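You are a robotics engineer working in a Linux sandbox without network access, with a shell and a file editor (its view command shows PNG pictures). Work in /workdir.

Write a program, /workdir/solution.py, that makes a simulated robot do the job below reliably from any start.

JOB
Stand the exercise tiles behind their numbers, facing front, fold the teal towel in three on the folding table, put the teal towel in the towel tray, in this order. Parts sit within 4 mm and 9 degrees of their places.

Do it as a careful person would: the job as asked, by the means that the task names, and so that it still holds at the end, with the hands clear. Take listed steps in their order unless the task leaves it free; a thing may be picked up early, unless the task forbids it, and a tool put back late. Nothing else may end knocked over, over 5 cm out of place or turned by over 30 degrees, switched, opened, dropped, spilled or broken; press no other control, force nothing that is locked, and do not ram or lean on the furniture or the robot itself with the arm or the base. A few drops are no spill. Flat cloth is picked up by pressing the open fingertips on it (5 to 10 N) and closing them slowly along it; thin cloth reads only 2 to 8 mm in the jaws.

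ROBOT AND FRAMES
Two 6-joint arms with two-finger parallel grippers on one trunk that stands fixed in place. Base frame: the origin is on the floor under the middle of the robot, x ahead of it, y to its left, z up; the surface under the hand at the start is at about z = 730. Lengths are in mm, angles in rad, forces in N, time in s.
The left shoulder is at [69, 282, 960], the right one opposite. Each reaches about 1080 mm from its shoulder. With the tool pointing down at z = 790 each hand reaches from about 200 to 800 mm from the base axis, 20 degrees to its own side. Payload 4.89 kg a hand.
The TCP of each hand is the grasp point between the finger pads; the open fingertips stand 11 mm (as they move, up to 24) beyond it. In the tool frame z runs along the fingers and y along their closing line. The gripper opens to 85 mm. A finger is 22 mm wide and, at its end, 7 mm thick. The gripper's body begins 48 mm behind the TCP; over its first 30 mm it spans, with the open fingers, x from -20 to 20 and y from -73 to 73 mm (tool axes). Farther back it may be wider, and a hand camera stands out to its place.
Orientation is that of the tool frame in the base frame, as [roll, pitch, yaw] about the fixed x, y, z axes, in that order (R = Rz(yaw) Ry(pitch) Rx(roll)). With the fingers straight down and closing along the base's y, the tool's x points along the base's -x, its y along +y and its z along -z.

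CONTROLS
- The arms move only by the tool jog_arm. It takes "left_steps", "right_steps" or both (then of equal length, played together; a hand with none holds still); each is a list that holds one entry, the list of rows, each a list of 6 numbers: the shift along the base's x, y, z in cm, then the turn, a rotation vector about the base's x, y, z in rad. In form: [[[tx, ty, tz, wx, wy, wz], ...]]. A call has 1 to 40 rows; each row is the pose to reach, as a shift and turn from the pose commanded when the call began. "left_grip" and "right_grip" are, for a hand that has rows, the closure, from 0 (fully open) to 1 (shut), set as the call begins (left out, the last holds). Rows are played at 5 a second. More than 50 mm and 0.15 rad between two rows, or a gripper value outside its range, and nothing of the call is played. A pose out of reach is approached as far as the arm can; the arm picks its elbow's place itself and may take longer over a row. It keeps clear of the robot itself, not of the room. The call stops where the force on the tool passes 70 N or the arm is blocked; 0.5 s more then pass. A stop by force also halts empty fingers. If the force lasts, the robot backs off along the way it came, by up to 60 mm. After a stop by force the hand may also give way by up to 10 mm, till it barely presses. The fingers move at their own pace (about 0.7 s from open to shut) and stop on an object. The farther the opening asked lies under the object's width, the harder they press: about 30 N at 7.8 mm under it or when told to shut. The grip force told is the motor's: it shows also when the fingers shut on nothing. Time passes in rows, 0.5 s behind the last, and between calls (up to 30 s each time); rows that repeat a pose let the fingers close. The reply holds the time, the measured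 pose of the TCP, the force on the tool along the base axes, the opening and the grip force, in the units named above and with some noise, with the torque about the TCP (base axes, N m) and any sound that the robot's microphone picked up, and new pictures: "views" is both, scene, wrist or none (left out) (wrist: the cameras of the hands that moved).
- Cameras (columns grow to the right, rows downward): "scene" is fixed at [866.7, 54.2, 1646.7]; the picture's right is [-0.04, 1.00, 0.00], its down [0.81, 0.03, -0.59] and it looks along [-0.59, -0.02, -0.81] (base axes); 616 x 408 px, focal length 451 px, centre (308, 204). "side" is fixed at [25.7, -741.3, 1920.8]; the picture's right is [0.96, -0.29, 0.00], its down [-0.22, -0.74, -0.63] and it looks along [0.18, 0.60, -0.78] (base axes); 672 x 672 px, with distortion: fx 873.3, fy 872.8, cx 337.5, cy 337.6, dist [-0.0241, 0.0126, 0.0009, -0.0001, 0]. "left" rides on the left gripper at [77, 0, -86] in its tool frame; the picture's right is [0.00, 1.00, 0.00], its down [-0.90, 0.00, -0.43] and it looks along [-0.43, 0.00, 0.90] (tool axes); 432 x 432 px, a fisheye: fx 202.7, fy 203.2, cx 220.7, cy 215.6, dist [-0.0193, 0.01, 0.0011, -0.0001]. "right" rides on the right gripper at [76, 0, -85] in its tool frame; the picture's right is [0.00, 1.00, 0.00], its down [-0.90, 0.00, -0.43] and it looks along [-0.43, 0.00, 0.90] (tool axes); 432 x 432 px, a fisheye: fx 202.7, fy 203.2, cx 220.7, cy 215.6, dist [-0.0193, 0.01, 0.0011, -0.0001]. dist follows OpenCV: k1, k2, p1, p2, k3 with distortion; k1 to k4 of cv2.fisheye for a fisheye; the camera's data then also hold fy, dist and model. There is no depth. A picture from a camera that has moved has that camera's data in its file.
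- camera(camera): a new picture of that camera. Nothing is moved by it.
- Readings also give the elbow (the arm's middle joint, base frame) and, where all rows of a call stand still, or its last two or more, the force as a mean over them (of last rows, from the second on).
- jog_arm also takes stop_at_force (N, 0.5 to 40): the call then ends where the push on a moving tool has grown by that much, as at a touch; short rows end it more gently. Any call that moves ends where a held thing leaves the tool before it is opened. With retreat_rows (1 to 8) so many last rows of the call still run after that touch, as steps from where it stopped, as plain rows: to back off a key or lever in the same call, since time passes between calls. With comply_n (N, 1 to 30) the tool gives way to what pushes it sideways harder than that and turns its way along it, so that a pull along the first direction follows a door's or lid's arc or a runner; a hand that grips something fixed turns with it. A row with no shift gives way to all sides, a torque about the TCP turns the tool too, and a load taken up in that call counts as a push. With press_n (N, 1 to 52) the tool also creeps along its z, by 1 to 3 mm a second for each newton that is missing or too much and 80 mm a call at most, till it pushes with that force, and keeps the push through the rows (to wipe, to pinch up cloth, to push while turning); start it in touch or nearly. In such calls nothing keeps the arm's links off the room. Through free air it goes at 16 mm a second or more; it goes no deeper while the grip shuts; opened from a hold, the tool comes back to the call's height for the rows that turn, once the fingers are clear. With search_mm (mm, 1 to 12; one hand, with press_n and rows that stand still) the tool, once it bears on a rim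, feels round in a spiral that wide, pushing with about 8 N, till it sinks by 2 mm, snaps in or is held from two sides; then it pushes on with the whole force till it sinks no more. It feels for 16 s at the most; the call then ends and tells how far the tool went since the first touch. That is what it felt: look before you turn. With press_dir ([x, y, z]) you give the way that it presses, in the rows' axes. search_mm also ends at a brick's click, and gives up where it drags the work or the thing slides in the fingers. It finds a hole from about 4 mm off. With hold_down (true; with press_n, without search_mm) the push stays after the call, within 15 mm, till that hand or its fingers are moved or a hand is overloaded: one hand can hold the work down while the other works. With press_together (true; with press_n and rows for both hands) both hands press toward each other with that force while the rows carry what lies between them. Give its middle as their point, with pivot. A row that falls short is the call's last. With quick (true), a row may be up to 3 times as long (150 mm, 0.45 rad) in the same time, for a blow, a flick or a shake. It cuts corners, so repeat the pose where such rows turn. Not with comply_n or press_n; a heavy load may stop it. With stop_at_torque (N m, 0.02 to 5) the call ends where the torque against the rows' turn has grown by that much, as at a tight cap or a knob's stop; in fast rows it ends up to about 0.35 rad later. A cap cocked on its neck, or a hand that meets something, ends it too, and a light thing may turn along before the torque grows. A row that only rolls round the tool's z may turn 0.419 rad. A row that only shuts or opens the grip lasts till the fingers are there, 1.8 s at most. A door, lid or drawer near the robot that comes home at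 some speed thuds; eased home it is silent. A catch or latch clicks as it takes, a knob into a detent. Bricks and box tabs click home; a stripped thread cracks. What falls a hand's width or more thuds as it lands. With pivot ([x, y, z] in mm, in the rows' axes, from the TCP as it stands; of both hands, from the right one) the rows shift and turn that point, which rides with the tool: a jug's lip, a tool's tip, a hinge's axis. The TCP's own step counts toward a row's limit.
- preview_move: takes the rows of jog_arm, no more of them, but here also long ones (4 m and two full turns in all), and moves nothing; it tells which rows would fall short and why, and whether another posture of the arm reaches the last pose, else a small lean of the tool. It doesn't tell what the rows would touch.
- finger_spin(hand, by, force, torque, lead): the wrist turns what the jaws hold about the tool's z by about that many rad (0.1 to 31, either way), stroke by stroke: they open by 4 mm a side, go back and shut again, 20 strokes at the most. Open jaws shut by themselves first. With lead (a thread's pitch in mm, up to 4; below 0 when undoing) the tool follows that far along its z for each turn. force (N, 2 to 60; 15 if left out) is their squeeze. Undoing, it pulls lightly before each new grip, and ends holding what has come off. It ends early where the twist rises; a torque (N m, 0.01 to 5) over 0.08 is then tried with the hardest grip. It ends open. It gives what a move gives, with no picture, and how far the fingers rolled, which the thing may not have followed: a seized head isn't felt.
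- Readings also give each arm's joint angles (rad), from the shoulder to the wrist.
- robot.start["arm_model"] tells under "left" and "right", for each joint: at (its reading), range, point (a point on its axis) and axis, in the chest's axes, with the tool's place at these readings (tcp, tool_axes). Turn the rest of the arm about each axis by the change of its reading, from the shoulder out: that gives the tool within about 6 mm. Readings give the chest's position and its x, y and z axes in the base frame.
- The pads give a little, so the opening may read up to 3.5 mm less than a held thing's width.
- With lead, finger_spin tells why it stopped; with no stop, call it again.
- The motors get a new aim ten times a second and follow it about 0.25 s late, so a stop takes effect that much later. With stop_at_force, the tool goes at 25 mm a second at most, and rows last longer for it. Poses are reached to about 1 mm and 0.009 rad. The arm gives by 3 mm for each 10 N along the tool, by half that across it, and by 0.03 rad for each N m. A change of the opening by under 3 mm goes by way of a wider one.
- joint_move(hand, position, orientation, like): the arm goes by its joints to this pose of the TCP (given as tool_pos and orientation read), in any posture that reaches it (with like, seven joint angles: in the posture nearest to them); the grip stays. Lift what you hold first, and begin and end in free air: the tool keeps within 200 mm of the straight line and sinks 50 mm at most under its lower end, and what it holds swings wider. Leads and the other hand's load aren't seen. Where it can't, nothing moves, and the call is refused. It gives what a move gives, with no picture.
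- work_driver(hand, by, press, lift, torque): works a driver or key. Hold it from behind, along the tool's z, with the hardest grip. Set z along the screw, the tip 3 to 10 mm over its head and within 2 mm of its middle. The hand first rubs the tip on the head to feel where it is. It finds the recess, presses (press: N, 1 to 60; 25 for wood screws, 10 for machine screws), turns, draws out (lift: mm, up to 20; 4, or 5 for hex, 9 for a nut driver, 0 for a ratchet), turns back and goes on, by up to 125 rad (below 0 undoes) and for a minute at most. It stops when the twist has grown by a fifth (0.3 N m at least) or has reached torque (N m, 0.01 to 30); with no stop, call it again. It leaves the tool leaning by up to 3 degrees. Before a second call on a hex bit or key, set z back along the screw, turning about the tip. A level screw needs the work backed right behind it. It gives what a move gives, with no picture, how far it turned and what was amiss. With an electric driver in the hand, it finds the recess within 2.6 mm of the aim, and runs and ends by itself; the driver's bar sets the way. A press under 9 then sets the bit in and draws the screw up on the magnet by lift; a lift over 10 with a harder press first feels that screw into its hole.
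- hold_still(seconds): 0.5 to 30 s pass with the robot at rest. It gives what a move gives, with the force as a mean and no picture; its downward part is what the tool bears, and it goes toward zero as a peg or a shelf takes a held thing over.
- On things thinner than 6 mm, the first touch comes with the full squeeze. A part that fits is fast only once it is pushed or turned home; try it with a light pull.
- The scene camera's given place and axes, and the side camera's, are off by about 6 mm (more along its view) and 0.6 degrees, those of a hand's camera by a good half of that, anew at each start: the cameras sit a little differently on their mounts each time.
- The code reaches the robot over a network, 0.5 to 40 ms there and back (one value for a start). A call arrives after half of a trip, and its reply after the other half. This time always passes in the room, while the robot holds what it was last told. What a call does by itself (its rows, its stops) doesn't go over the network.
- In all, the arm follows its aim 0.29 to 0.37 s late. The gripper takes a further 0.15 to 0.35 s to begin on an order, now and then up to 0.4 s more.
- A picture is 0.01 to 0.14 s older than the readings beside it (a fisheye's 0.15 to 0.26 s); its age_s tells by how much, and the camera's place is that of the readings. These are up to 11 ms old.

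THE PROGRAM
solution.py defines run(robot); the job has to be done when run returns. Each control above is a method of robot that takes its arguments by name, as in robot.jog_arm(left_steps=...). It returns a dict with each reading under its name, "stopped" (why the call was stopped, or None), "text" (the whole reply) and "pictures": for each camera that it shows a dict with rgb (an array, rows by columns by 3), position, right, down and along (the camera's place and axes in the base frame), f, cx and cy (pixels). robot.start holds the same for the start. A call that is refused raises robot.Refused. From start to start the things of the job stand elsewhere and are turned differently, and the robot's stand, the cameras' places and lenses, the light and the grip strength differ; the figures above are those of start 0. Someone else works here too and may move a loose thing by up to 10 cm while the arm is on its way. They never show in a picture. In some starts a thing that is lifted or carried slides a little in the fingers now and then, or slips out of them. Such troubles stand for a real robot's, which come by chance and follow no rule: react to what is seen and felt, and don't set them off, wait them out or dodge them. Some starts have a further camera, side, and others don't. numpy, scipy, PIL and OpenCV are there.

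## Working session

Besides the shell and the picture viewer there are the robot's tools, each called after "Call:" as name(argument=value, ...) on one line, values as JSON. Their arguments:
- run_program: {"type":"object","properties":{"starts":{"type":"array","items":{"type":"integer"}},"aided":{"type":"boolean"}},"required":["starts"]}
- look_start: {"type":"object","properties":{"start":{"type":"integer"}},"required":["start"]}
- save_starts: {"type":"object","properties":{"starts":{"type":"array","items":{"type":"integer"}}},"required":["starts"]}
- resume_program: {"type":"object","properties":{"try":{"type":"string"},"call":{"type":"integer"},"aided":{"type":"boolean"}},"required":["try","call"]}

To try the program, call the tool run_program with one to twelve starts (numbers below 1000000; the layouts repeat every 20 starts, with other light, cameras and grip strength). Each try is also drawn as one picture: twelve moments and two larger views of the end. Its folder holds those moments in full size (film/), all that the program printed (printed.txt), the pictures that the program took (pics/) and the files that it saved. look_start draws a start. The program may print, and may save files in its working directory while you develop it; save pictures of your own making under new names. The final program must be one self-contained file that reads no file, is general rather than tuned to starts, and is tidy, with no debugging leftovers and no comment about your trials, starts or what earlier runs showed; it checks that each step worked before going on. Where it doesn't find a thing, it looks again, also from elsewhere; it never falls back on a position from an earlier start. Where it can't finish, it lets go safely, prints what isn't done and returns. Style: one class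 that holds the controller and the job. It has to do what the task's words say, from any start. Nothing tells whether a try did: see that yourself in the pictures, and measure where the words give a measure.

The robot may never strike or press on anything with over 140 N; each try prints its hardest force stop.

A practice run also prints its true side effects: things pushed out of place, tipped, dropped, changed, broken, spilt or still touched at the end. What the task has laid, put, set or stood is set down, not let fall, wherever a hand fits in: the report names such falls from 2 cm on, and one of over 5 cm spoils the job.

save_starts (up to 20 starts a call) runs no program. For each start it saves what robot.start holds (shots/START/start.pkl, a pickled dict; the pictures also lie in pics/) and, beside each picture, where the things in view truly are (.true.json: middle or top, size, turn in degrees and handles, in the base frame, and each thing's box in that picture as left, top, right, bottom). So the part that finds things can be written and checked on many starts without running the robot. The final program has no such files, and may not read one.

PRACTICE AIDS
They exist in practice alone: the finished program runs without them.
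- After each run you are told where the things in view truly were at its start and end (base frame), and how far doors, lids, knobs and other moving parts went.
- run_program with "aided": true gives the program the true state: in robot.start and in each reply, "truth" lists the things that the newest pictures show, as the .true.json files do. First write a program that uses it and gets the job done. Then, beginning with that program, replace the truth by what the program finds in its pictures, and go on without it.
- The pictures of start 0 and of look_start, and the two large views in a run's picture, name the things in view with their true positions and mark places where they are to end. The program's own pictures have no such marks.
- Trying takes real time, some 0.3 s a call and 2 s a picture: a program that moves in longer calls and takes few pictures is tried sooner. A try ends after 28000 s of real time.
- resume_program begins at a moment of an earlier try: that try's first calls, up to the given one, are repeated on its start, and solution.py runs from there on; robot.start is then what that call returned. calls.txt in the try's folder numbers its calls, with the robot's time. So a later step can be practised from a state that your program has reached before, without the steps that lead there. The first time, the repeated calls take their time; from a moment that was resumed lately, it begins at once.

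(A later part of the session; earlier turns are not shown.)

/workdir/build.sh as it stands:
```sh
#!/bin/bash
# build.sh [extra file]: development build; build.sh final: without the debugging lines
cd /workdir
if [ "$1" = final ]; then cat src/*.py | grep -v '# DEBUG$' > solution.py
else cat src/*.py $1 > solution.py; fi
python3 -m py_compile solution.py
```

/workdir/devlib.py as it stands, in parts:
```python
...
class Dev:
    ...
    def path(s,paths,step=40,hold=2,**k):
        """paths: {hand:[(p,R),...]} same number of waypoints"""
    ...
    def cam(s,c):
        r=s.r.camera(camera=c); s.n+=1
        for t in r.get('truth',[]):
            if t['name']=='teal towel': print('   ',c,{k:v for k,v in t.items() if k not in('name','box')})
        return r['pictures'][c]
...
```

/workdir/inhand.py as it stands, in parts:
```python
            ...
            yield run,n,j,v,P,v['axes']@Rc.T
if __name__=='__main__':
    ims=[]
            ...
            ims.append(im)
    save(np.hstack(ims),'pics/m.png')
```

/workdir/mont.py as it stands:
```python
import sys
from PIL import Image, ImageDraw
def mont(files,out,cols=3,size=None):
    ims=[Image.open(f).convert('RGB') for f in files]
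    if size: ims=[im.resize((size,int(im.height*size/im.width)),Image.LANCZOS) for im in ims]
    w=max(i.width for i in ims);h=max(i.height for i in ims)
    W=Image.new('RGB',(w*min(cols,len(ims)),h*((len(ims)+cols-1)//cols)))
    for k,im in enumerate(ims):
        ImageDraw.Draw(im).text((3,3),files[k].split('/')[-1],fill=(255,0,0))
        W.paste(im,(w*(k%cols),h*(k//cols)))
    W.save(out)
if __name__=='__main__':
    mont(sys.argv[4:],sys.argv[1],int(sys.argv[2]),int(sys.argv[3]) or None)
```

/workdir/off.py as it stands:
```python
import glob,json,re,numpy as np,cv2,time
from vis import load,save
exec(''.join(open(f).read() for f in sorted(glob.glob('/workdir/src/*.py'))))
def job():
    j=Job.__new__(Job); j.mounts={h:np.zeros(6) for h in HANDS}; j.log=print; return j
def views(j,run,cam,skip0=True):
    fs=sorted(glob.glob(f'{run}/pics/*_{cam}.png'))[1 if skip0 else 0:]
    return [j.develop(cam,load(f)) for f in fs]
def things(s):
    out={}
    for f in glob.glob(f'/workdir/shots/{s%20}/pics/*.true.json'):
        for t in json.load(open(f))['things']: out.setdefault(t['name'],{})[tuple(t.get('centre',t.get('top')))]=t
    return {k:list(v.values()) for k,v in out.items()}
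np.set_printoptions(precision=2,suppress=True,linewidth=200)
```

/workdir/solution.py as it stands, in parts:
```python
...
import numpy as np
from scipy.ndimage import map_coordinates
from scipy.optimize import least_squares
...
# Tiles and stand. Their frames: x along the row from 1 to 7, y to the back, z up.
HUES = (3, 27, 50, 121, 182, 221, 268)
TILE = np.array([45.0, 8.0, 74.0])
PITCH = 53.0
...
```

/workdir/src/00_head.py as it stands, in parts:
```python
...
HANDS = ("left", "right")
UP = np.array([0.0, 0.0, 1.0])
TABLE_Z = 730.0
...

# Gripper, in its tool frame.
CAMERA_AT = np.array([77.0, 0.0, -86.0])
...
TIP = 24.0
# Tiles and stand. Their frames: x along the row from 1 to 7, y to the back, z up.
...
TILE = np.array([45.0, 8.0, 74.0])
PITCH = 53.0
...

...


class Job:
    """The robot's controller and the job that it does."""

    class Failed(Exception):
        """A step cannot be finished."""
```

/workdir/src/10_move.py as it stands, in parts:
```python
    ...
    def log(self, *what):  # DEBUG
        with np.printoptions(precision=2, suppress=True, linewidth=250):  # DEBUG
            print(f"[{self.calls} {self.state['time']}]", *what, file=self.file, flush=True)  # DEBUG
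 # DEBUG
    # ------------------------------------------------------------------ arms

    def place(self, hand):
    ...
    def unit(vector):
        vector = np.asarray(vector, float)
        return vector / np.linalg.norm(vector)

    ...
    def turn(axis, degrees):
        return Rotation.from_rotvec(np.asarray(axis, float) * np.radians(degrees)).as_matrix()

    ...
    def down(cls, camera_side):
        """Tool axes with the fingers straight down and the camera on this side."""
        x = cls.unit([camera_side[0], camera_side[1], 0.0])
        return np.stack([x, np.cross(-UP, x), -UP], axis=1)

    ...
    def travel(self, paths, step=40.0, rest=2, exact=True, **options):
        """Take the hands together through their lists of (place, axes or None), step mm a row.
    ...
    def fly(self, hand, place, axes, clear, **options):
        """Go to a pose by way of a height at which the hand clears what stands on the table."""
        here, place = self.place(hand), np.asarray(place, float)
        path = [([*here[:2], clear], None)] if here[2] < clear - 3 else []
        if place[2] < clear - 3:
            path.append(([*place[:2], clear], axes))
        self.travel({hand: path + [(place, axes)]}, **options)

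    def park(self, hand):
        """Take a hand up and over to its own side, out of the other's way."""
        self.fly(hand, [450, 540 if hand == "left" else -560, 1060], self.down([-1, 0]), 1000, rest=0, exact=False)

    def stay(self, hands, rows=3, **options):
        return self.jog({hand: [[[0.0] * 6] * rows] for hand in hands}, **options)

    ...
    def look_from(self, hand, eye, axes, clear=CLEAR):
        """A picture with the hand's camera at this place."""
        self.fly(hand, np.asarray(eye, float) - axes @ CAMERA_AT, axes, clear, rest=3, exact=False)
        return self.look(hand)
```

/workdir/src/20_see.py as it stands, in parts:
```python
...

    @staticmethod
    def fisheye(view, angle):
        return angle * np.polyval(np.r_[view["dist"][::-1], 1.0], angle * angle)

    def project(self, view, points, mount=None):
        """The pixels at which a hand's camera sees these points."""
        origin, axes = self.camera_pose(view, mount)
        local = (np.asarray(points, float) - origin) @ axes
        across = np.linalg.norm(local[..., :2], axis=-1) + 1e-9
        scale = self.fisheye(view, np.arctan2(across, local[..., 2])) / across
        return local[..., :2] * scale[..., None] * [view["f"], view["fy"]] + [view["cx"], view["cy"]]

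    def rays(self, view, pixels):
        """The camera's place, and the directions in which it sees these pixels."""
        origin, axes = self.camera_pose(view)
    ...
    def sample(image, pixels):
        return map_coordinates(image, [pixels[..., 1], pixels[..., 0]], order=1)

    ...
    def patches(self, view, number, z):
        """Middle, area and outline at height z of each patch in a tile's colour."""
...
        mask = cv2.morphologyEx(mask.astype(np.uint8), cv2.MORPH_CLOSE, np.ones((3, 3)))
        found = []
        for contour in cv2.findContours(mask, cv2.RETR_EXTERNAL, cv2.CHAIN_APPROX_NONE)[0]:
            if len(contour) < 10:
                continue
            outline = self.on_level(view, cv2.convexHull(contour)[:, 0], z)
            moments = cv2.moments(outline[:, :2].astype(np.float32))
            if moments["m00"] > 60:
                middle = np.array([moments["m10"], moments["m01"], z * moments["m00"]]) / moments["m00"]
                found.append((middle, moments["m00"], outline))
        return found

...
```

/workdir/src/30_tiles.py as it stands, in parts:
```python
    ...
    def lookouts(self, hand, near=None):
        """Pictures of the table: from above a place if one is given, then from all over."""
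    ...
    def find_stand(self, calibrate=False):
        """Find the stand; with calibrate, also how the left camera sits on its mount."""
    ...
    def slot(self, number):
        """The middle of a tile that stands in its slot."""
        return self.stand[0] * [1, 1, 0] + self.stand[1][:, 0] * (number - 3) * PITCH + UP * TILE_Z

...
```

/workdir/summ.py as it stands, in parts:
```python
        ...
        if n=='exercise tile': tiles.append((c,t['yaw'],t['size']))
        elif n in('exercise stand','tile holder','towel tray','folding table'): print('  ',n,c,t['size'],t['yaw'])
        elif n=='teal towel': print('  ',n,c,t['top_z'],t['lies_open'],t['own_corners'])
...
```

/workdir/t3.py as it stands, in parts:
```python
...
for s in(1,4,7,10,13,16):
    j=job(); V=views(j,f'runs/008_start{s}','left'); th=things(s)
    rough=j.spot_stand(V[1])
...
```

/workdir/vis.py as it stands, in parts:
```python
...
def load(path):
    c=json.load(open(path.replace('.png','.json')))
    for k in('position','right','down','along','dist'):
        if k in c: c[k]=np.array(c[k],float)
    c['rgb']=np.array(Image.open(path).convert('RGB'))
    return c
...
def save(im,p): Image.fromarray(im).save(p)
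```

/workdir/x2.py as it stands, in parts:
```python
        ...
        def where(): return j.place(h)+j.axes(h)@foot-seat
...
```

```bash
cd /workdir && python3 - <<'E'
p='src/00_head.py'; s=open(p).read()
s=s.replace("HUES = (3, 27, 50, 121, 182, 221, 268)\n","""COLOURS = (  # hue, its spread, least saturation, least chroma
    (3, 13, 0.45, 0.22), (26, 12, 0.5, 0.25), (56, 16, 0.33, 0.25), (122, 22, 0.26, 0.11),
    (182, 22, 0.28, 0.12), (221, 22, 0.28, 0.12), (267, 22, 0.28, 0.12))
""")
s=s.replace("\n\nclass Job:","""
# Towel and tray.
TOWEL_HUE, WOOD_HUE = 182, 33
LENGTH, WIDTH = 450.0, 300.0
CLOTH_Z = TABLE_Z + 4
TRAY, TRAY_RIM, TRAY_FLOOR = np.array([230.0, 340.0]), TABLE_Z + 30, TABLE_Z + 5
MAP_ORIGIN, MAP_CELL, MAP_SHAPE = np.array([60.0, -1000.0]), 2.0, (460, 850)


class Job:""")
open(p,'w').write(s)
p='src/20_see.py'; s=open(p).read()
a=s.index("    @staticmethod\n    def paint"); b=s.index("        mask = cv2.morphologyEx(mask.astype")
s=s[:a]+'''    @staticmethod
    def near_hue(view, hue, spread):
        return np.exp(-(((view["hue"] - hue + 180) % 360 - 180) / spread) ** 4)

    def colour(self, view, number):
        """How strongly each pixel has the colour of this tile (0 for tile 1)."""
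        if number not in view:
            view[number] = view["chroma"] * self.near_hue(view, *COLOURS[number][:2])
        return view[number]

    def patches(self, view, number, z):
        """Middle, area and outline at height z of each patch in a tile's colour."""
        mask = (view["saturation"] > COLOURS[number][2]) & (self.colour(view, number) > COLOURS[number][3])
'''+s[b:]
open(p,'w').write(s)
E
cat > src/40_cloth_see.py <<'E'
    # ------------------------------------------------------------------ towel and tray in pictures

    def outlines(self, views, hue, spread, z):
        """Outlines at height z of what has this hue in all the views that show it, largest first."""
        cells = np.stack(np.indices(MAP_SHAPE), -1) * MAP_CELL + MAP_ORIGIN
        points = np.concatenate([cells, np.full((*MAP_SHAPE, 1), z)], -1)
        level = np.full(MAP_SHAPE, np.nan)
        for view in views:
            pixels = self.project(view, points)
            shown = np.linalg.norm(pixels - [view["cx"], view["cy"]], axis=-1) < 205
            shown &= pixels[..., 1] < view["cy"] + 20
            image = view["saturation"] * self.near_hue(view, hue, spread) * (view["value"] > 0.05)
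            level = np.fmin(level, np.where(shown, self.sample(image, pixels), np.nan))
        mask = (cv2.GaussianBlur(np.nan_to_num(level), (0, 0), 0.8) > 0.27).astype(np.uint8)
        mask = cv2.morphologyEx(mask, cv2.MORPH_OPEN, np.ones((3, 3)))
        self.mask = mask  # DEBUG
        contours = cv2.findContours(mask, cv2.RETR_EXTERNAL, cv2.CHAIN_APPROX_NONE)[0]
        return [contour[:, 0, ::-1] * MAP_CELL + MAP_ORIGIN
                for contour in sorted(contours, key=cv2.contourArea, reverse=True)]

    @staticmethod
    def area(outline):
        return cv2.contourArea(outline.astype(np.float32))

    @classmethod
    def box(cls, outline):
        """Middle, unit vector most nearly ahead, and size along and across it, of the tightest box."""
        middle, size, angle = cv2.minAreaRect(outline.astype(np.float32))
        quarters = round(angle / 90)
        ahead = cls.turn(UP, angle - 90 * quarters)[:2, 0]
        return np.array(middle), ahead, np.array(size[::-1] if quarters % 2 else size)

    @staticmethod
    def corners(outline):
        """The outline's pointed places, each with its edges, its place along the outline and a rating."""
        closed = np.vstack([outline, outline[:1]])
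        closed = np.vstack([gaussian_filter1d(outline, 1.5, axis=0, mode="wrap")] * 2)[:len(outline) + 1]
        run = np.r_[0, np.cumsum(np.linalg.norm(np.diff(closed, axis=0), axis=1))]
        rim = np.stack([np.interp(np.arange(0, run[-1], 2.0), run, closed[:, k]) for k in (0, 1)], 1)
        before, after = np.roll(rim, 12, 0) - rim, np.roll(rim, -12, 0) - rim
        sense = np.sign(cv2.contourArea(rim.astype(np.float32), oriented=True))
        angle = np.arctan2(sense * (after[:, 0] * before[:, 1] - after[:, 1] * before[:, 0]),
                           np.sum(after * before, 1)) % (2 * np.pi)
        found = []
        for at in np.flatnonzero((angle == minimum_filter1d(angle, 21, mode="wrap")) & (angle < np.radians(135))):
            edges, anchors, bend = [], [], 0.0
            for way in (-1, 1):
                points = rim[(at + way * np.arange(4, 31)) % len(rim)]
                anchor = points[:16].mean(0)
                edge = np.linalg.svd(points[:16] - anchor)[2][0]
                edges.append(edge * np.sign(edge @ (points[15] - points[0])))
                anchors.append(anchor)
                bend += np.sqrt(np.mean(((points - anchor) @ [edge[1], -edge[0]]) ** 2))
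            tip = anchors[0] + edges[0] * np.linalg.lstsq(np.transpose(edges), anchors[1] - anchors[0], rcond=None)[0][0]
            tip = tip if np.linalg.norm(tip - rim[at]) < 12 else rim[at]
            opening = np.degrees(np.arccos(edges[0] @ edges[1]))
            found.append(dict(tip=tip, edges=edges, run=2.0 * at, round=run[-1], angle=opening,
                              flaw=abs(opening - 90) / 15 + bend / 5))
        return found

    def spot_tray(self, view):
        """The tray's middle and the direction of its short side, or None."""
        for outline in self.outlines([view], WOOD_HUE, 16, TRAY_RIM)[:5]:
            middle, ahead, size = self.box(outline)
            self.log("tray?", middle, ahead, size, self.area(outline) / size.prod())  # DEBUG
            if np.all(np.abs(size - TRAY) < 25) and self.area(outline) > 0.8 * size.prod():
                return middle, ahead
        return None

E
sed -i 's/^from scipy.ndimage import map_coordinates/from scipy.ndimage import gaussian_filter1d, map_coordinates, minimum_filter1d/' src/00_head.py
sed -i '/closed = np.vstack(\[outline, outline\[:1\]\])/d' src/40_cloth_see.py
cat > t6.py <<'E'
from off import *
def draw(j,o,cs,view,z=734):
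    g=np.stack(np.indices(MAP_SHAPE),-1)*MAP_CELL+MAP_ORIGIN
    lo=o.min(0)-40; hi=o.max(0)+40
    X,Y=np.meshgrid(np.arange(hi[0],lo[0],-1),np.arange(hi[1],lo[1],-1),indexing='ij')
    uv=j.project(view,np.stack([X,Y,X*0+z],-1)).astype(np.float32)
    im=cv2.remap(view['rgb'],uv[...,0],uv[...,1],cv2.INTER_CUBIC)
    px=lambda p:np.round((hi-p)[...,::-1]).astype(np.int32)
    cv2.polylines(im,[px(o)],True,(255,0,0))
    for c in cs:
        cv2.circle(im,tuple(px(c['tip']).tolist()),3,(255,255,0),-1); cv2.putText(im,f"{c['flaw']:.1f}",tuple(px(c['tip']).tolist()),0,.5,(200,0,200))
    return im
if __name__=='__main__':
  ims=[]
  for s in (1,4,7,10):
    j=job(); V=views(j,f'runs/008_start{s}','left'); R=views(j,f'runs/008_start{s}','right')
    j.spot_tray(V[0]); print(things(s)['towel tray'][0])
    o=j.outlines(R[:1],TOWEL_HUE,25,CLOTH_Z)[0]; cs=j.corners(o)
    for c in cs: print('  ',c['tip'].round(),round(c['angle']),round(c['flaw'],1),c['run'],round(c['round']))
    ims.append(draw(j,o,cs,R[0]))
  h=max(i.shape[0] for i in ims); save(np.hstack([np.pad(i,((0,h-i.shape[0]),(0,0),(0,0))) for i in ims]),'pics/m.png')
E
python3 t6.py
```

```text
tray? [359.03 172.29] [1.   0.01] [206.94 334.78] 0.9456395061662105
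{'name': 'towel tray', 'top': [345.0, 175.0, 735.0], 'size': [328.0, 218.0], 'yaw': -90.0}
   [ 403. -306.] 127 3.4 290.0 842
   [ 457. -268.] 107 1.9 352.0 842
   [440. -82.] 65 2.7 552.0 842
   [245. -78.] 123 3.1 742.0 842
   [ 171. -145.] 86 1.1 840.0 842
tray? [358.  75.] [1. 0.] [208. 338.] 0.8792956304050978
{'name': 'towel tray', 'top': [345.0, 75.0, 735.0], 'size': [328.0, 218.0], 'yaw': -90.0}
   [ 454. -370.] 105 1.8 350.0 845
   [ 438. -178.] 68 2.3 556.0 845
   [ 240. -175.] 128 3.3 750.0 845
   [ 171. -241.] 92 0.7 842.0 845
tray? [453. 220.] [1. 0.] [234. 328.] 0.9524963518865958
{'name': 'towel tray', 'top': [445.0, 225.0, 735.0], 'size': [328.0, 218.0], 'yaw': -90.0}
   [ 508. -247.] 146 5.0 294.0 855
   [ 565. -207.] 98 1.1 362.0 855
   [539. -25.] 63 2.5 562.0 855
   [339. -24.] 121 3.2 754.0 855
   [272. -94.] 93 0.8 852.0 855
tray? [358. 123.] [1. 0.] [204. 334.] 0.9168721380767876
tray? [599. 627.] [1. 0.] [246. 142.] 0.9307228621470659
tray? [654. -69.] [1. 0.] [32. 78.] 0.6266025641025641
tray? [659. 275.] [1. 0.] [26. 54.] 0.7792022792022792
tray? [506.  96.] [1. 0.] [24. 16.] 0.8125
{'name': 'towel tray', 'top': [345.0, 125.0, 735.0], 'size': [328.0, 218.0], 'yaw': -90.0}
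   [ 400. -350.] 143 4.7 292.0 839
   [ 454. -318.] 104 1.7 348.0 839
   [ 437. -129.] 63 2.9 552.0 839
   [ 241. -126.] 123 3.3 740.0 839
   [ 170. -192.] 85 0.8 836.0 839
```

View /workdir/pics/m.png

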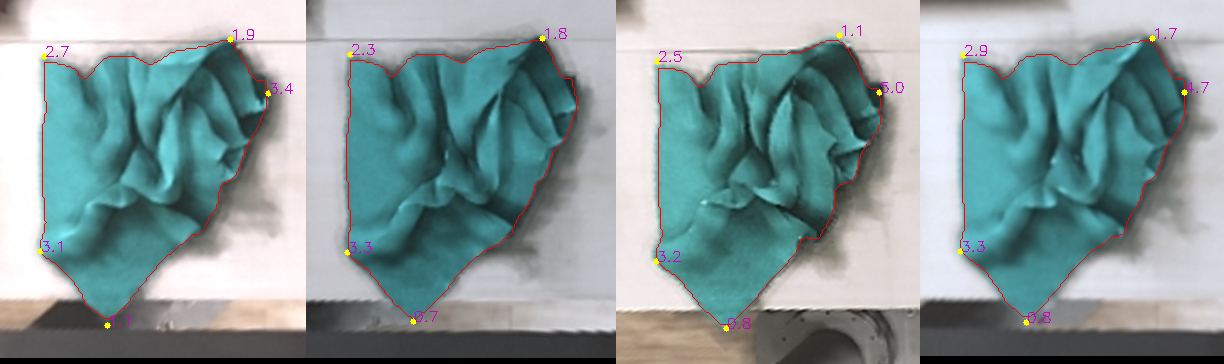

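```bash
cd /workdir && python3 - <<'E'
import pickle,numpy as np
d=pickle.load(open('shots/0/start.pkl','rb'))
for h in('left','right'):
    m=d['arm_model'][h]
    for k,v in m.items():
        if isinstance(v,list) and isinstance(v[0],dict):
            for q in v: print(q)
        else: print(k,v)
E
cat e5.py | head -30; cat e4.py | head -30
```

```text
at [-0.06423, 0.23667, 0.0, 1.56853, 1.80554, 1.57045, -0.06405]
range [[-2.96706, 2.96706], [-1.65806, 1.95477], [0.0, 0.0], [0.03491, 2.86234], [-1.15192, 4.76475], [-2.96706, 2.96706], [-3.05433, 3.05433]]
point [[60.0, 420.0, 0.0], [68.9, 282.3, 0.0], [68.9, 282.3, 0.0], [159.9, 419.4, 413.1], [540.4, 443.9, 322.0], [548.6, 317.1, 322.0], [648.4, 323.5, 222.1]]
axis [[0.0, 0.0, -1.0], [-0.0642, 0.9979, 0.0], [0.0, 0.0, 0.0], [-0.0642, 0.9979, 0.0], [0.0642, -0.9979, 0.0], [0.9979, 0.0642, 0.0002], [-0.0003, 0.0003, 1.0]]
slides [False, False, False, False, False, False, False]
tcp [648.4, 323.5, 80.0]
tool_axes [[-1.0, -0.0002, -0.0003], [-0.0002, 1.0, -0.0003], [0.0003, -0.0003, -1.0]]
at [0.00611, 0.06807, 0.0, 1.87221, 1.94028, 1.5708, 0.00611]
range [[-2.96706, 2.96706], [-1.65806, 1.95477], [0.0, 0.0], [0.03491, 2.86234], [-1.15192, 4.76475], [-2.96706, 2.96706], [-3.05433, 3.05433]]
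point [[60.0, -420.0, 0.0], [59.2, -282.0, 0.0], [59.2, -282.0, 0.0], [88.9, -412.8, 424.0], [454.4, -410.6, 282.4], [453.6, -283.6, 282.4], [553.6, -283.0, 182.4]]
axis [[0.0, 0.0, 1.0], [-0.0062, 1.0, 0.0], [0.0, 0.0, 0.0], [-0.0062, 1.0, 0.0], [0.0062, -1.0, 0.0], [-1.0, -0.0062, 0.0001], [-0.0001, 0.0, -1.0]]
slides [False, False, False, False, False, False, False]
tcp [553.6, -283.0, 40.4]
tool_axes [[-1.0, 0.0, 0.0001], [0.0, 1.0, 0.0], [-0.0001, 0.0, -1.0]]
def run(robot):
    d=Dev(robot)
    d.path({'left':[([450,200,1000],RX)],'right':[([480,-350,900],RX)]})
    def pv(h,p,R,show=False):
        rows=[[float(v) for v in np.r_[(np.array(p)-d.pos(h))/10,Rot.from_matrix(R@d.rot(h).T).as_rotvec()]]]
        r=robot.preview_move(**{h+'_steps':[rows]})
        if show: print(p,r)
        return r
    pv('right',[288,-392,755],RX,True)
    pv('right',[400,-392,755],RX,True)
    pv('left',[700,-392,755],RX,True)
    pv('right',[288,-392,755],Ry(25)@RX,True)
    pv('right',[320,-392,755],RX,True)
    pv('right',[340,-392,755],RX,True)
    r=d.go('right',[288,-392,790],RX); print(r['text'],list(r))
def run(robot):
    d=Dev(robot)
    yl,yr=-190,-410
    both(d,[(250,1250,20),(250,1200,20)],yl,yr,step=20,hold=5)
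    d.towel()
    both(d,[(400,1070,10),(580,900,0)],yl,yr,step=20)
    d.towel()
    both(d,[(520,880,0),(440,815,0),(410,775,0)],yl,yr,step=20)
    d.still(['left','right'],3,grip=.6)
    t=look(d)
    c=np.array(t['own_corners'])[:,:2]
    a,b=c[1],c[0]
    e=(a-b)/np.linalg.norm(a-b); n=np.array([e[1],-e[0]])
    R=closing(n,(0,-1))
    d.pinch({'left':(a-e*15+n*16,R),'right':(b+e*15+n*16,R)},views='wrist')
    l,r=d.pos('left'),d.pos('right')
    d.towel()
    yl,yr=-170,-435
    both(d,[(l[0]+30,850,0),(380,1100,10),(300,1240,20)],yl,yr,step=25,hold=5)
    d.towel()
    for k in range(3):
        d.go('right',[300,-440-k*5,1240],RX,hold=4)
    d.towel()
```

```bash
cd /workdir && python3 - <<'E'
p='src/40_cloth_see.py'; s=open(p).read()
s=s.replace("flaw=abs(opening - 90) / 15 + bend / 5))","flaw=max((opening - 90) / 8, (90 - opening) / 20) + bend / 5))")
open(p,'w').write(s)
p='src/10_move.py'; s=open(p).read()
s=s.replace("    @staticmethod\n    def rows(",'''    @classmethod
    def lean(cls, hand, place, axes, about=None):
        """These axes, leant as little as it takes to bring the wrist into the arm's easy reach."""
        reach = np.asarray(place, float) - SHOULDER * [1, 1 if hand == "left" else -1, 1]
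        about = cls.unit(np.cross(UP, reach)) if about is None else about
        for degrees in sorted(range(-39, 40, 3), key=abs):
            leant = cls.turn(about, degrees) @ axes
            wrist = reach - leant[:, 2] * WRIST[0]
            out = wrist[0] ** 2 + wrist[1] ** 2 - WRIST[1] ** 2
            if out > 130 ** 2 and 170 < np.hypot(np.sqrt(out) - WRIST[2], wrist[2]) < 780:
                return leant
        return axes

    @staticmethod
    def rows(''')
s=s.replace("""        self.fly(hand, np.asarray(eye, float) - axes @ CAMERA_AT, axes, clear, rest=3, exact=False)""","""        place = np.asarray(eye, float) - axes @ CAMERA_AT
        self.fly(hand, place, self.lean(hand, place, axes), clear, rest=3, exact=False)""")
s=s.replace(" # DEBUG\n    # ------------------------------------------------------------------ arms",''' # DEBUG
    def snap(self, name, camera="scene"):  # DEBUG
        if not self.robot.start.get("truth"):  # DEBUG
            return  # DEBUG
        self.calls += 1  # DEBUG
        truth = self.robot.camera(camera=camera).get("truth", [])  # DEBUG
        self.log("snap", name, *[(np.array(t["own_corners"]).astype(int).tolist(), t["top_z"], t["lies_open"]) for t in truth if t["name"] == "teal towel"])  # DEBUG
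 # DEBUG
    def mark(self, name):  # DEBUG
        import pickle, base64  # DEBUG
        keep = {k: v for k, v in vars(self).items() if k not in ("robot", "state", "file", "mask", "truth")}  # DEBUG
        open("marks.txt", "a").write(f"{name} {self.calls} {base64.b64encode(pickle.dumps(keep)).decode()}\\n")  # DEBUG
        self.log("mark", name)  # DEBUG
 # DEBUG
    # ------------------------------------------------------------------ arms''')
open(p,'w').write(s)
p='src/00_head.py'; s=open(p).read()
s=s.replace("# Gripper, in","""# Left arm: its base axis at shoulder height; the wrist's offsets back from the TCP, sideways and inward.
SHOULDER = np.array([60.0, 420.0, 960.0])
WRIST = (242.0, 127.0, 100.0)

# Gripper, in""")
open(p,'w').write(s)
E
cat > src/50_towel.py <<'E'
    # ------------------------------------------------------------------ towel

    def find_tray(self):
        for view in self.lookouts("left", self.tray[0] + [30, 0] if self.tray else (420, 170)):
            tray = self.spot_tray(view)
            if tray is not None:
                self.tray = tray
                return
        raise self.Failed("the tray is not to be seen")

    def find_towel(self, near):
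        """The towel's outline, from two places above it."""
        for spot in (near, (450, -200), (450, 100), (600, -300)):
            for _ in range(2):
                eyes = [(spot[0] + dx, max(spot[1] + dy, -330), 1100) for dx, dy in ((40, 90), (-30, -20))]
                views = [self.look_from("left", eye, self.down([-1, 0]), 950) for eye in eyes]
                outlines = self.outlines(views, TOWEL_HUE, 25, CLOTH_Z)
                if not outlines or self.area(outlines[0]) < 12000:
                    break
                middle, ahead, size = self.box(outlines[0])
                self.log("towel", middle, ahead, size, round(self.area(outlines[0])), round(self.area(outlines[0]) / size.prod(), 3))  # DEBUG
                if np.linalg.norm(middle - spot) < 90:
                    return outlines[0]
                spot = middle
        raise self.Failed("the towel is not to be seen")

    def pinch(self, bites, jaws, twist=0.0):
        """Pinch up the cloth with both hands, each at (place of its inner finger, way inward).

        The inner finger pins the cloth while the outer one sweeps it up. Returns the hands'
        upright axes. The twist is the turn about the vertical that the hands are to make next.
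        """
        upright, paths, inward = {}, {}, {}
        for hand, (place, way) in bites.items():
            inward[hand] = np.r_[way, 0.0]
            middle = np.r_[place, TABLE_Z + TIP] - inward[hand] * jaws / 2
            side = np.cross(UP, inward[hand])
            base = SHOULDER * [1, 1 if hand == "left" else -1, 1]
            upright[hand] = self.down(side * np.sign((self.turn(UP, twist / 2) @ side) @ (base - middle)))
            axes = self.lean(hand, middle, upright[hand], inward[hand])
            paths[hand] = [(middle + UP * height, axes) for height in (190, 70, 16)]
        self.travel({hand: path[:1] for hand, path in paths.items()}, rest=0, opening=jaws, exact=False)
        self.travel({hand: path[1:2] for hand, path in paths.items()})
        self.travel({hand: path[2:] for hand, path in paths.items()}, step=6, stop_at_force=10)
        press = dict(press_n=7, press_dir=[0, 0, -1])
        self.stay(bites, 8, **press)
        for opening in np.linspace(jaws, 0, 5)[1:]:
            self.travel({hand: [(self.place(hand) + inward[hand] * jaws / 8, None)] for hand in bites},
                        step=3, rest=1, opening=opening, exact=False, **press)
        self.stay(bites, 2, **press)
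        return upright

    def carry(self, upright, stations, span, **options):
        """Take the held edge through (x, y, z) of its middle, the hands span apart along y."""
        paths = {}
        for hand, side in zip(HANDS, (1, -1)):
            places = [np.array(station, float) + [0, side * span / 2, 0] for station in stations]
            paths[hand] = [(place, self.lean(hand, place, upright[hand])) for place in places]
        return self.travel(paths, **{"step": 25, **options})

    def holding(self):
        return all(self.opening(hand) > 1.2 for hand in HANDS)

    def choose_corners(self, outline):
        """The two places on the outline that look most like the ends of a short edge."""
        def rating(pair):
            run = abs(pair[0]["run"] - pair[1]["run"])
            apart = np.linalg.norm(pair[0]["tip"] - pair[1]["tip"])
            return (pair[0]["flaw"] + pair[1]["flaw"] + min(abs(min(run, pair[0]["round"] - run) - WIDTH + 8) / 12, 8)
                    + 50 * (apart < 190) + (pair[0]["tip"][0] + pair[1]["tip"][0]) / 300)

        corners = self.corners(outline)
        self.log("corners", *[(c["tip"].round().tolist(), round(c["angle"]), round(float(c["flaw"]), 1)) for c in corners])  # DEBUG
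        pair = min(itertools.combinations(corners, 2), key=rating)
        return sorted(pair, key=lambda corner: -corner["tip"][1] - 0.3 * corner["tip"][0])

    def bites(self, pair, depth, jaws):
        bites = {}
        for hand, corner in zip(HANDS, pair):
            way = self.unit(np.sum(corner["edges"], 0))
            short = self.front + jaws / 2 - corner["tip"][0]
            bites[hand] = (corner["tip"] + way * np.clip(short / max(way[0], 0.3), depth, 90), way)
        return bites

    def lay_out(self, pair):
        """Lift the towel by two corners, let it hang open, and lay it down with the held third folded back."""
        bites = self.bites(pair, DEPTH, JAWS)
        line = bites["left"][0] - bites["right"][0]
        twist = np.degrees(np.arctan2(line[0], line[1]))
        upright = self.pinch(bites, JAWS, twist)
        self.snap("pinched")  # DEBUG
        self.mark("pinched")  # DEBUG
        middle, span = (self.place("left") + self.place("right")) / 2, min(np.linalg.norm(line), 230)
        x, y = self.bed
        self.travel({hand: [(self.place(hand) + UP * 90, None)] for hand in HANDS}, step=20, rest=0)
        top = TABLE_Z + TIP + LENGTH
        paths = {hand: [] for hand in HANDS}
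        for share in (0.33, 0.66, 1):
            turned = self.turn(UP, twist * share)
            for hand, side in zip(HANDS, (1, -1)):
                place = ((middle + UP * 90) * (1 - share) + np.array([x + 20, y, top + 30]) * share
                         + turned @ np.r_[self.unit(line), 0] * side * span / 2)
                paths[hand].append((place, self.lean(hand, place, turned @ upright[hand])))
        self.travel(paths, step=25)
        upright = {hand: turned @ upright[hand] for hand in HANDS}
        self.snap("lifted")  # DEBUG
        self.carry(upright, [(x + 20, y, top + 30)], 320, step=2, stop_at_force=3)
        span = self.place("left")[1] - self.place("right")[1] - 3
        self.log("span", span)  # DEBUG
        self.carry(upright, [(x - 30, y, top)], span, step=15, rest=6)
        self.snap("hanging")  # DEBUG
        self.upright, self.span = upright, span  # DEBUG
        self.mark("hanging")  # DEBUG
        self.carry(upright, [(x + 140, y, top - 140), (x + 315, y, TABLE_Z + 170)], span, step=20)
        self.snap("laid")  # DEBUG
        self.carry(upright, [(x + 260, y, TABLE_Z + 135), (x + 200, y, TABLE_Z + 80), (x + 177, y, TABLE_Z + 42)], span, step=15)
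        self.release()

    def release(self):
        self.stay(HANDS, 4, opening=30)
        self.travel({hand: [(self.place(hand) + UP * 130, None)] for hand in HANDS}, step=25, rest=0)
        self.snap("released")  # DEBUG
        self.park("right")

    def prepare(self):
        self.find_tray()
        self.front = self.tray[0][0] - TRAY[0] / 2 - 5
        edge = min(self.tray[0][1] - TRAY[1] / 2, self.slot(6)[1] - 30, self.holder) - 50
        self.bed = np.array([min(self.tray[0][0] - 30, 380), edge - WIDTH / 2])
        self.log("bed", self.tray, self.bed)  # DEBUG

E
cat >> src/00_head.py <<'E'
E
sed -i 's/^CLOTH_Z = /DEPTH, JAWS = 40.0, 36.0\nCLOTH_Z = /' src/00_head.py
sed -i 's/^        self.tiles = {}/        self.tiles = {}\n        self.tray = None/' src/10_move.py
cat > x3.py <<'E'

def run(robot):
    j = Job(robot); j.watch=("teal towel",)
    try:
        j.park("right"); j.find_stand(True); j.holder=1000
        j.prepare()
        o=j.find_towel((380,j.bed[1]+60))
        j.mark("seen")
        for k in range(2):
            j.lay_out(j.choose_corners(o))
            j.mark("laid%d"%k)
            o=j.find_towel(j.bed+[150,0])
    except (j.Failed, j.Slipped) as e:
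        print("FAILED", repr(e), j.calls)
E
./build.sh x3.py
```

```text
(no output)
```

Call:
run_program(starts=[0,2,7], aided=true)

```text
start 0: the program ran to its end; ended at 51 s after 29 calls; force stops 0; side effects: gym towel is still touched; picture: runs/016_start0/film.png
truly, at the start (base frame, mm): exercise stand middle [517.0, 91.0, 743.0], turned -92.0 degrees; exercise tile middle [605.0, 93.0, 777.0], turned -92.0 degrees; exercise tile middle [601.0, -13.0, 777.0], turned -92.0 degrees; exercise tile middle [612.0, 305.0, 777.0], turned -92.0 degrees; exercise tile middle [603.0, 40.0, 777.0], turned -92.0 degrees; exercise tile middle [610.0, 252.0, 777.0], turned -92.0 degrees; exercise tile middle [607.0, 146.0, 777.0], turned -92.0 degrees; exercise tile middle [609.0, 199.0, 777.0], turned -92.0 degrees; teal towel middle [351.0, -201.0, 750.0], its own corners [[349.0, -227.0, 733.0], [418.0, -303.0, 737.0], [436.0, -81.0, 743.0], [172.0, -141.0, 733.0]], 33% lying open; folding table top [585.0, -345.0, 730.0], turned -90.0 degrees; towel tray top [345.0, 175.0, 735.0], turned -90.0 degrees; thumb nut middle [637.0, 455.0, 737.0], turned -90.0 degrees; press cap middle [688.0, 455.0, 738.0], turned -90.0 degrees; thumb nut middle [583.0, 455.0, 737.0], turned -90.0 degrees; press cap middle [736.0, 455.0, 738.0], turned -90.0 degrees; tile holder middle [603.0, 146.0, 743.0], turned -92.0 degrees
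truly, at the end (base frame, mm): exercise stand middle [517.0, 91.0, 743.0], turned -92.0 degrees; exercise tile middle [605.0, 93.0, 777.0], turned -92.0 degrees; exercise tile middle [601.0, -13.0, 777.0], turned -92.0 degrees; exercise tile middle [612.0, 305.0, 777.0], turned -92.0 degrees; exercise tile middle [603.0, 40.0, 777.0], turned -92.0 degrees; exercise tile middle [610.0, 252.0, 777.0], turned -92.0 degrees; exercise tile middle [607.0, 146.0, 777.0], turned -92.0 degrees; exercise tile middle [609.0, 199.0, 777.0], turned -92.0 degrees; teal towel middle [347.0, -289.0, 986.0], its own corners [[319.0, -404.0, 779.0], [434.0, -168.0, 784.0], [339.0, -205.0, 1185.0], [323.0, -367.0, 1126.0]], 15% lying open; folding table top [585.0, -345.0, 730.0], turned -90.0 degrees; towel tray top [345.0, 175.0, 735.0], turned -90.0 degrees
FAILED Failed('the left hand does not reach [ 336. -215. 1234.]') 29

start 2: the program ran to its end; ended at 50 s after 29 calls; force stops 0; side effects: gym towel is still touched; picture: runs/016_start2/film.png
truly, at the start (base frame, mm): exercise stand middle [592.0, 14.0, 743.0], turned -93.0 degrees; exercise tile middle [684.0, 15.0, 777.0], turned -90.0 degrees; exercise tile middle [684.0, -91.0, 777.0], turned -90.0 degrees; exercise tile middle [684.0, 227.0, 777.0], turned -90.0 degrees; exercise tile middle [684.0, -38.0, 777.0], turned -90.0 degrees; exercise tile middle [684.0, 174.0, 777.0], turned -90.0 degrees; exercise tile middle [684.0, 68.0, 777.0], turned -90.0 degrees; exercise tile middle [684.0, 121.0, 777.0], turned -90.0 degrees; teal towel middle [401.0, -301.0, 750.0], its own corners [[399.0, -327.0, 733.0], [468.0, -402.0, 737.0], [486.0, -181.0, 743.0], [222.0, -241.0, 733.0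]], 33% lying open; folding table top [635.0, -445.0, 730.0], turned -90.0 degrees; towel tray top [395.0, 75.0, 735.0], turned -90.0 degrees; wash basket middle [869.0, -350.0, 772.0], turned -95.0 degrees; purple shorts middle [851.0, -478.0, 768.0], its own corners (two of the hem, then the upper outer ends) [[807.0, -464.0, 736.0], [805.0, -594.0, 736.0], [909.0, -602.0, 741.0], [947.0, -456.0, 737.0]], the middle of its top edge [865.0, -555.0, 736.0], 18% lying open; tile holder middle [680.0, 68.0, 743.0], turned -90.0 degrees; thumb nut middle [579.0, 355.0, 737.0], turned -90.0 degrees; thumb nut middle [525.0, 355.0, 737.0], turned -90.0 degrees
truly, at the end (base frame, mm): exercise stand middle [592.0, 14.0, 743.0], turned -93.0 degrees; exercise tile middle [684.0, 15.0, 777.0], turned -90.0 degrees; exercise tile middle [684.0, -91.0, 777.0], turned -90.0 degrees; exercise tile middle [684.0, 227.0, 777.0], turned -90.0 degrees; exercise tile middle [684.0, -38.0, 777.0], turned -90.0 degrees; exercise tile middle [684.0, 174.0, 777.0], turned -90.0 degrees; exercise tile middle [684.0, 68.0, 777.0], turned -90.0 degrees; exercise tile middle [684.0, 121.0, 777.0], turned -90.0 degrees; teal towel middle [395.0, -354.0, 937.0], its own corners [[394.0, -456.0, 733.0], [484.0, -242.0, 737.0], [394.0, -271.0, 1142.0], [334.0, -440.0, 1094.0]], 16% lying open; folding table top [635.0, -445.0, 730.0], turned -90.0 degrees; towel tray top [395.0, 75.0, 735.0], turned -90.0 degrees
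FAILED Failed('the left hand does not reach [ 383. -289. 1234.]') 29

start 7: the program ran to its end; ended at 137 s after 71 calls; force stops 0; side effects: none; picture: runs/016_start7/film.png
truly, at the start (base frame, mm): exercise stand middle [625.0, 194.0, 743.0], turned -88.0 degrees; exercise tile middle [716.0, 154.0, 777.0], turned -90.0 degrees; exercise tile middle [715.0, 48.0, 777.0], turned -90.0 degrees; exercise tile middle [717.0, 366.0, 777.0], turned -90.0 degrees; exercise tile middle [715.0, 101.0, 777.0], turned -90.0 degrees; exercise tile middle [717.0, 313.0, 777.0], turned -90.0 degrees; exercise tile middle [716.0, 207.0, 777.0], turned -90.0 degrees; exercise tile middle [716.0, 260.0, 777.0], turned -90.0 degrees; teal towel middle [451.0, -151.0, 750.0], its own corners [[449.0, -177.0, 733.0], [518.0, -253.0, 737.0], [536.0, -31.0, 743.0], [272.0, -91.0, 733.0]], 33% lying open; folding table top [685.0, -295.0, 730.0], turned -90.0 degrees; towel tray top [445.0, 225.0, 735.0], turned -90.0 degrees; thumb nut middle [629.0, 505.0, 737.0], turned -90.0 degrees; thumb nut middle [683.0, 505.0, 737.0], turned -90.0 degrees; thumb nut middle [575.0, 505.0, 737.0], turned -90.0 degrees; thumb nut middle [737.0, 505.0, 737.0], turned -90.0 degrees; keeper strip middle [700.0, 564.0, 746.0], turned -90.0 degrees
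truly, at the end (base frame, mm): exercise stand middle [625.0, 194.0, 743.0], turned -88.0 degrees; exercise tile middle [716.0, 154.0, 777.0], turned -90.0 degrees; exercise tile middle [715.0, 48.0, 777.0], turned -90.0 degrees; exercise tile middle [717.0, 366.0, 777.0], turned -90.0 degrees; exercise tile middle [715.0, 101.0, 777.0], turned -90.0 degrees; exercise tile middle [717.0, 313.0, 777.0], turned -90.0 degrees; exercise tile middle [716.0, 207.0, 777.0], turned -90.0 degrees; exercise tile middle [716.0, 260.0, 777.0], turned -90.0 degrees; teal towel middle [572.0, -202.0, 736.0], its own corners [[433.0, -352.0, 734.0], [411.0, -66.0, 735.0], [529.0, -64.0, 739.0], [554.0, -334.0, 738.0]], 61% lying open; folding table top [685.0, -295.0, 730.0], turned -90.0 degrees; towel tray top [445.0, 225.0, 735.0], turned -90.0 degrees; folded grey shorts middle [471.0, -810.0, 754.0], turned -89.0 degrees; folded grey shorts middle [463.0, -813.0, 738.0], turned -91.0 degrees; purple shorts middle [885.0, -311.0, 768.0], its own corners (two of the hem, then the upper outer ends) [[840.0, -301.0, 736.0], [849.0, -431.0, 736.0], [954.0, -429.0, 741.0], [979.0, -281.0, 737.0]], the middle of its top edge [906.0, -387.0, 736.0], 18% lying open; wash basket middle [892.0, -182.0, 772.0], turned -90.0 degrees; stopwatch middle [701.0, -680.0, 739.0], turned -82.0 degrees
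```

```bash
cd /workdir; cat > lg.sh <<'E'
#!/bin/bash
# lg.sh run from [to]: compact log
awk -v a=$2 -v b=${3:-99999} '{n=substr($1,2)+0; if(n>=a&&n<=b) print}' runs/$1/log.txt | sed 's/  */ /g; s/\[ /[/g; s/ \]/]/g; s/stopped in row//; s/the force on the tool changed by as much.*/TOUCH/; s/ g[0-9.]* / /g' | cut -c1-${4:-210}
E
chmod +x lg.sh; ./lg.sh 016_start0 26 29 330; ./lg.sh 016_start7 12 | grep -v "look left"
```

```text
[26 44.6] jog l [407.2 -101. 761.] F[1.54 1.13 6.54] w2.6 r [244.1 -140.7 757.5] F[-2.41 -0.05 7.28] w4.0 
[27 44.6] snap pinched ([[349, -227, 733], [418, -303, 737], [408, -99, 731], [204, -143, 736]], 804.0, 0.31)
[27 44.6] mark pinched
[28 46.2] jog l [407.3 -102.3 847.3] F[0.2 -0.4 -0.6] w2.6 r [244.7 -141.1 847.8] F[-0.1 -0.5 0.5] w4.0 
[29 50.9] jog l [338.9 -206.2 1216.1] F[0.5 -0.1 0.5] w2.4 r [324.5 -361.4 1193.2] F[0.3 -0.9 -0.6] w4.0 right hand out of reach, approached as far as the arm can: row 20 (row 20: joint 6 at its end (1 is at the shoulder); short by 23.0 mm and 0.07 rad)
[12 23.1] jog l [446.8 169.8 956.5] F[-0.27 -0.06 0.17] w85.5 
[13 23.1] tray? [429.77 224.1] [1. -0.01] [226.84 337.47] 0.9315630228947298
[13 23.1] bed (array([429.77, 224.1]), array([1. , -0.01])) [380. -194.82]
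[14 25.7] jog l [496.9 -45.4 1012.5] F[0.16 -0.38 0.49] w85.5 
[16 27.7] jog l [427.7 -156.2 1012.8] F[-0.08 -0.38 -0.14] w85.5 
[17 27.7] towel [416.85 -142.65] [1. 0.08] [273.69 236.21] 43440 0.672
[17 27.7] mark seen
[17 27.7] corners ([507.0, -256.0], 124, 5.6) ([559.0, -219.0], 104, 2.4) ([545.0, -32.0], 66, 2.1) ([270.0, -94.0], 87, 0.5)
[18 31.3] jog l [523.8 -39.2 944.4] F[1. 0. 0.2] w35.7 r [310.5 -95.9 942.7] F[0.2 0. -0.2] w36.4 
[19 33.1] jog l [524.8 -42. 824.7] F[0.4 -0.19 -0.25] w35.7 r [310.8 -94.2 824.9] F[0.55 0.3 -0.27] w36.4 
[20 36.4] jog l [527.1 -42.9 769.1] F[0. -0.21 -0.19] w35.7 r [308.5 -92.1 769.3] F[0.04 0.02 -0.21] w36.4 
[21 38.6] jog l [527.4 -43.3 759.6] F[-0.12 0.26 3.58] w35.8 r [309. -92.1 755.9] F[-0.02 -0.35 2.33] w36.7 
[22 39.8] jog l [524.4 -45.1 760.] F[0.4 -0.5 7.] w27.1 r [312.8 -91.5 756.6] F[-3.4 -0.3 8.8] w27.2 
[23 41.6] jog l [520.6 -47. 760.] F[0.1 0.1 8.3] w17.7 r [317.1 -91.7 757.3] F[-0.8 1.1 7.2] w17.0 
[24 42.8] jog l [516.6 -48.9 761.1] F[1.3 1.6 8.2] w7.9 r [321.5 -91.6 757.2] F[-2. 0.2 5.9] w6.8 
[25 44.0] jog l [512.1 -51.2 761.2] F[1. 1.1 6.6] w3.0 r [325.8 -91.7 757.2] F[-3.2 -0.2 10.3] w4.1 
[26 45.0] jog l [512.1 -51.2 761.1] F[1.37 0.43 7.17] w3.0 r [326.3 -91.7 757.3] F[-2.45 0.07 6.99] w4.1 
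[27 45.0] snap pinched ([[449, -177, 733], [518, -253, 737], [521, -38, 733], [305, -91, 733]], 804.0, 0.31)
[27 45.0] mark pinched
[28 46.6] jog l [512.7 -51.5 849.5] F[0.2 0.3 -0.4] w2.5 r [326.9 -92.5 845.2] F[-0.2 0. 0.8] w4.1 
[29 51.5] jog l [398.5 -102.5 1232.1] F[-0.38 0.41 0.38] w2.5 r [400.6 -286.8 1233.7] F[0.02 -0.2 0.19] w4.1 
[30 51.5] snap lifted ([[484, -328, 813], [434, -52, 795], [393, -87, 1205], [398, -301, 1192]], 1219.0, 0.17)
[31 55.6] jog l [398.7 -70.9 1233.1] F[0.8 -1.9 -1.1] w2.5 r [399.8 -317.9 1234.3] F[0.3 2.3 -1.1] w4.1  18 (left hand): TOUCH
[31 55.6] span 243.99999999999997
[32 58.2] jog l [349.9 -72.1 1204.3] F[-0.22 -1.47 -0.38] w2.5 r [349.5 -317.2 1203.6] F[0.19 1.57 -0.44] w4.1 
[33 58.2] snap hanging ([[354, -338, 779], [363, -57, 764], [338, -66, 1168], [348, -331, 1161]], 1189.0, 0.12)
[33 58.2] mark hanging
[34 64.1] jog l [695.8 -73.6 899.9] F[0.25 -1.02 0.2] w2.5 r [696. -317.8 900.5] F[0.24 1.31 -0.35] w4.1 
[35 64.1] snap laid ([[430, -354, 734], [406, -60, 737], [683, -68, 864], [694, -331, 859]], 886.0, 0.66)
[36 67.9] jog l [557.4 -73.6 772.1] F[0.02 -0.21 0.52] w2.5 r [556.1 -315.7 772.5] F[0.09 0.52 -0.13] w4.1 
[37 69.7] jog l [557.4 -73.6 772.1] F[0.12 -0.17 0.11] w30.4 r [556. -315.8 772.5] F[-0.16 0.01 0.08] w30.3 
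[38 71.5] jog l [556.6 -72.2 901.7] F[-0.5 0.9 0.2] w30.4 r [555.2 -316.3 902.3] F[0.4 0.7 -0.2] w30.3 
[39 71.5] snap released ([[430, -354, 734], [406, -60, 737], [530, -64, 739], [556, -334, 738]], 763.0, 0.61)
[40 77.3] jog r [450.8 -559.2 1058.5] F[0.2 -0.4 0.] w30.3 
[40 77.3] mark laid0
[41 79.5] jog l [649.2 -104.3 1013.7] F[0.07 -0.07 0.64] w30.4 
[43 81.6] jog l [574.5 -214.4 1013.8] F[-0.31 -0.31 0.07] w30.4 
[44 81.6] towel [552.89 -204.44] [1. 0.04] [282.51 300.91] 79968 0.941
[44 81.6] corners ([432.0, -352.0], 90, 0.3) ([700.0, -347.0], 90, 0.3) ([688.0, -51.0], 85, 0.5) ([407.0, -63.0], 93, 0.6)
[45 86.1] jog l [423.8 -79.3 944.7] F[-0.5 -0.4 -0.6] w36.4 r [447.6 -336.5 944.4] F[0. 1. -0.2] w36.4 
[46 87.9] jog l [424.3 -79.7 824.4] F[0.25 -0.22 -0.34] w36.4 r [446.4 -336.6 822.6] F[0.45 -0.12 -0.33] w36.4 
[47 91.1] jog l [422. -75.8 769.2] F[0.09 -0.01 -0.24] w36.4 r [448.8 -337. 771.1] F[-0.06 0.18 -0.32] w36.4 
[48 93.3] jog l [422.6 -76. 755.6] F[-0.02 0.2 2.93] w36.5 r [448.9 -336.7 756.2] F[-0.05 -0.09 1.62] w36.9 
[49 94.5] jog l [425.4 -78.5 756.5] F[0.4 -0.5 6.9] w27.3 r [452.1 -333.9 756.7] F[-0.4 -1.9 8.2] w26.9 
[50 95.7] jog l [429.1 -81.7 756.8] F[-0.9 0.5 7.3] w17.7 r [454.8 -330.3 757.4] F[-1.7 -2.1 6.] w17.2 
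[51 96.9] jog l [432.2 -84.5 757.3] F[-2.6 0.6 10.2] w7.5 r [457.5 -327.5 757.5] F[-2.1 -1.9 8.8] w6.8 
[52 98.1] jog l [435.5 -87.9 757.6] F[-0.4 2.3 7.6] w0.0 r [461.2 -324.2 757.5] F[-1.8 -1.7 7.4] w0.0 
[53 99.1] jog l [435.7 -88.1 757.6] F[-0.86 1.62 7.69] w0.0 r [461.2 -324.2 757.4] F[-1.37 -1.38 7.35] w0.0 
[54 99.1] snap pinched ([[455, -329, 732], [429, -80, 732], [530, -64, 739], [554, -334, 738]], 761.0, 0.58)
[54 99.1] mark pinched
[55 100.8] jog l [434.9 -87.5 844.4] F[-0.2 -0.7 0.] w0.0 r [461.1 -324.1 843.9] F[0.8 0. 0.1] w0.0 
[56 105.4] jog l [401. -79.1 1234.7] F[-0.18 0.12 0.57] w0.0 r [399.7 -308.8 1235.5] F[-0.54 0.1 0.37] w0.0 
[57 105.4] snap lifted ([[433, -352, 734], [411, -66, 735], [530, -64, 739], [554, -334, 738]], 762.0, 0.61)
[58 111.2] jog l [400.1 -36. 1233.9] F[-0.15 0.19 -0.25] w0.0 r [401.1 -355.2 1233.7] F[-0.01 0.14 0.23] w0.0 
[58 111.2] span 316.2
[59 113.8] jog l [349.2 -37.2 1204.5] F[0. -0.31 -0.15] w0.0 r [349.9 -353. 1204.] F[-0.1 -0.02 -0.15] w0.0 
[60 113.8] snap hanging ([[433, -352, 734], [411, -66, 735], [530, -64, 739], [554, -334, 738]], 762.0, 0.61)
[60 113.8] mark hanging
[61 119.7] jog l [696.8 -35.2 899.3] F[0.51 0.18 -0.09] w0.0 r [693.5 -354.3 900.6] F[0.22 -0.12 -0.32] w0.0 
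[62 119.7] snap laid ([[433, -352, 734], [411, -66, 735], [530, -64, 739], [554, -334, 738]], 762.0, 0.61)
[63 123.5] jog l [555.1 -37.6 772.2] F[-0.24 0.05 -0.04] w0.0 r [558.3 -350.8 770.6] F[0.07 0.09 0.01] w0.0 
[64 125.5] jog l [555.2 -37.7 772.2] F[0.15 0.05 -0.09] w29.8 r [558.3 -350.8 770.6] F[-0.07 -0.07 -0.06] w30.0 
[65 127.3] jog l [556.3 -38.3 902.2] F[0.7 -1.2 0.6] w29.8 r [556.9 -351.5 900.9] F[-0.6 0.1 0.] w30.0 
[66 127.3] snap released ([[433, -352, 734], [411, -66, 735], [529, -64, 739], [554, -334, 738]], 762.0, 0.61)
[67 129.9] jog r [450.1 -561. 1060.5] F[0. -0.3 -0.8] w30.0 
[67 129.9] mark laid1
[68 135.3] jog l [646.2 -103.4 1013.7] F[0.17 -0.07 0.11] w29.8 
[70 137.4] jog l [575.7 -214.3 1012.3] F[0.04 -0.24 0.02] w29.8 
[71 137.4] towel [552.75 -204.] [1. 0.04] [282.84 300.28] 79672 0.938
```

```bash
cd /workdir && python3 mont.py pics/m.png 5 380 $(ls runs/016_start7/pics/*.png | tail -16 | head -15)
```

```text
(no output)
```

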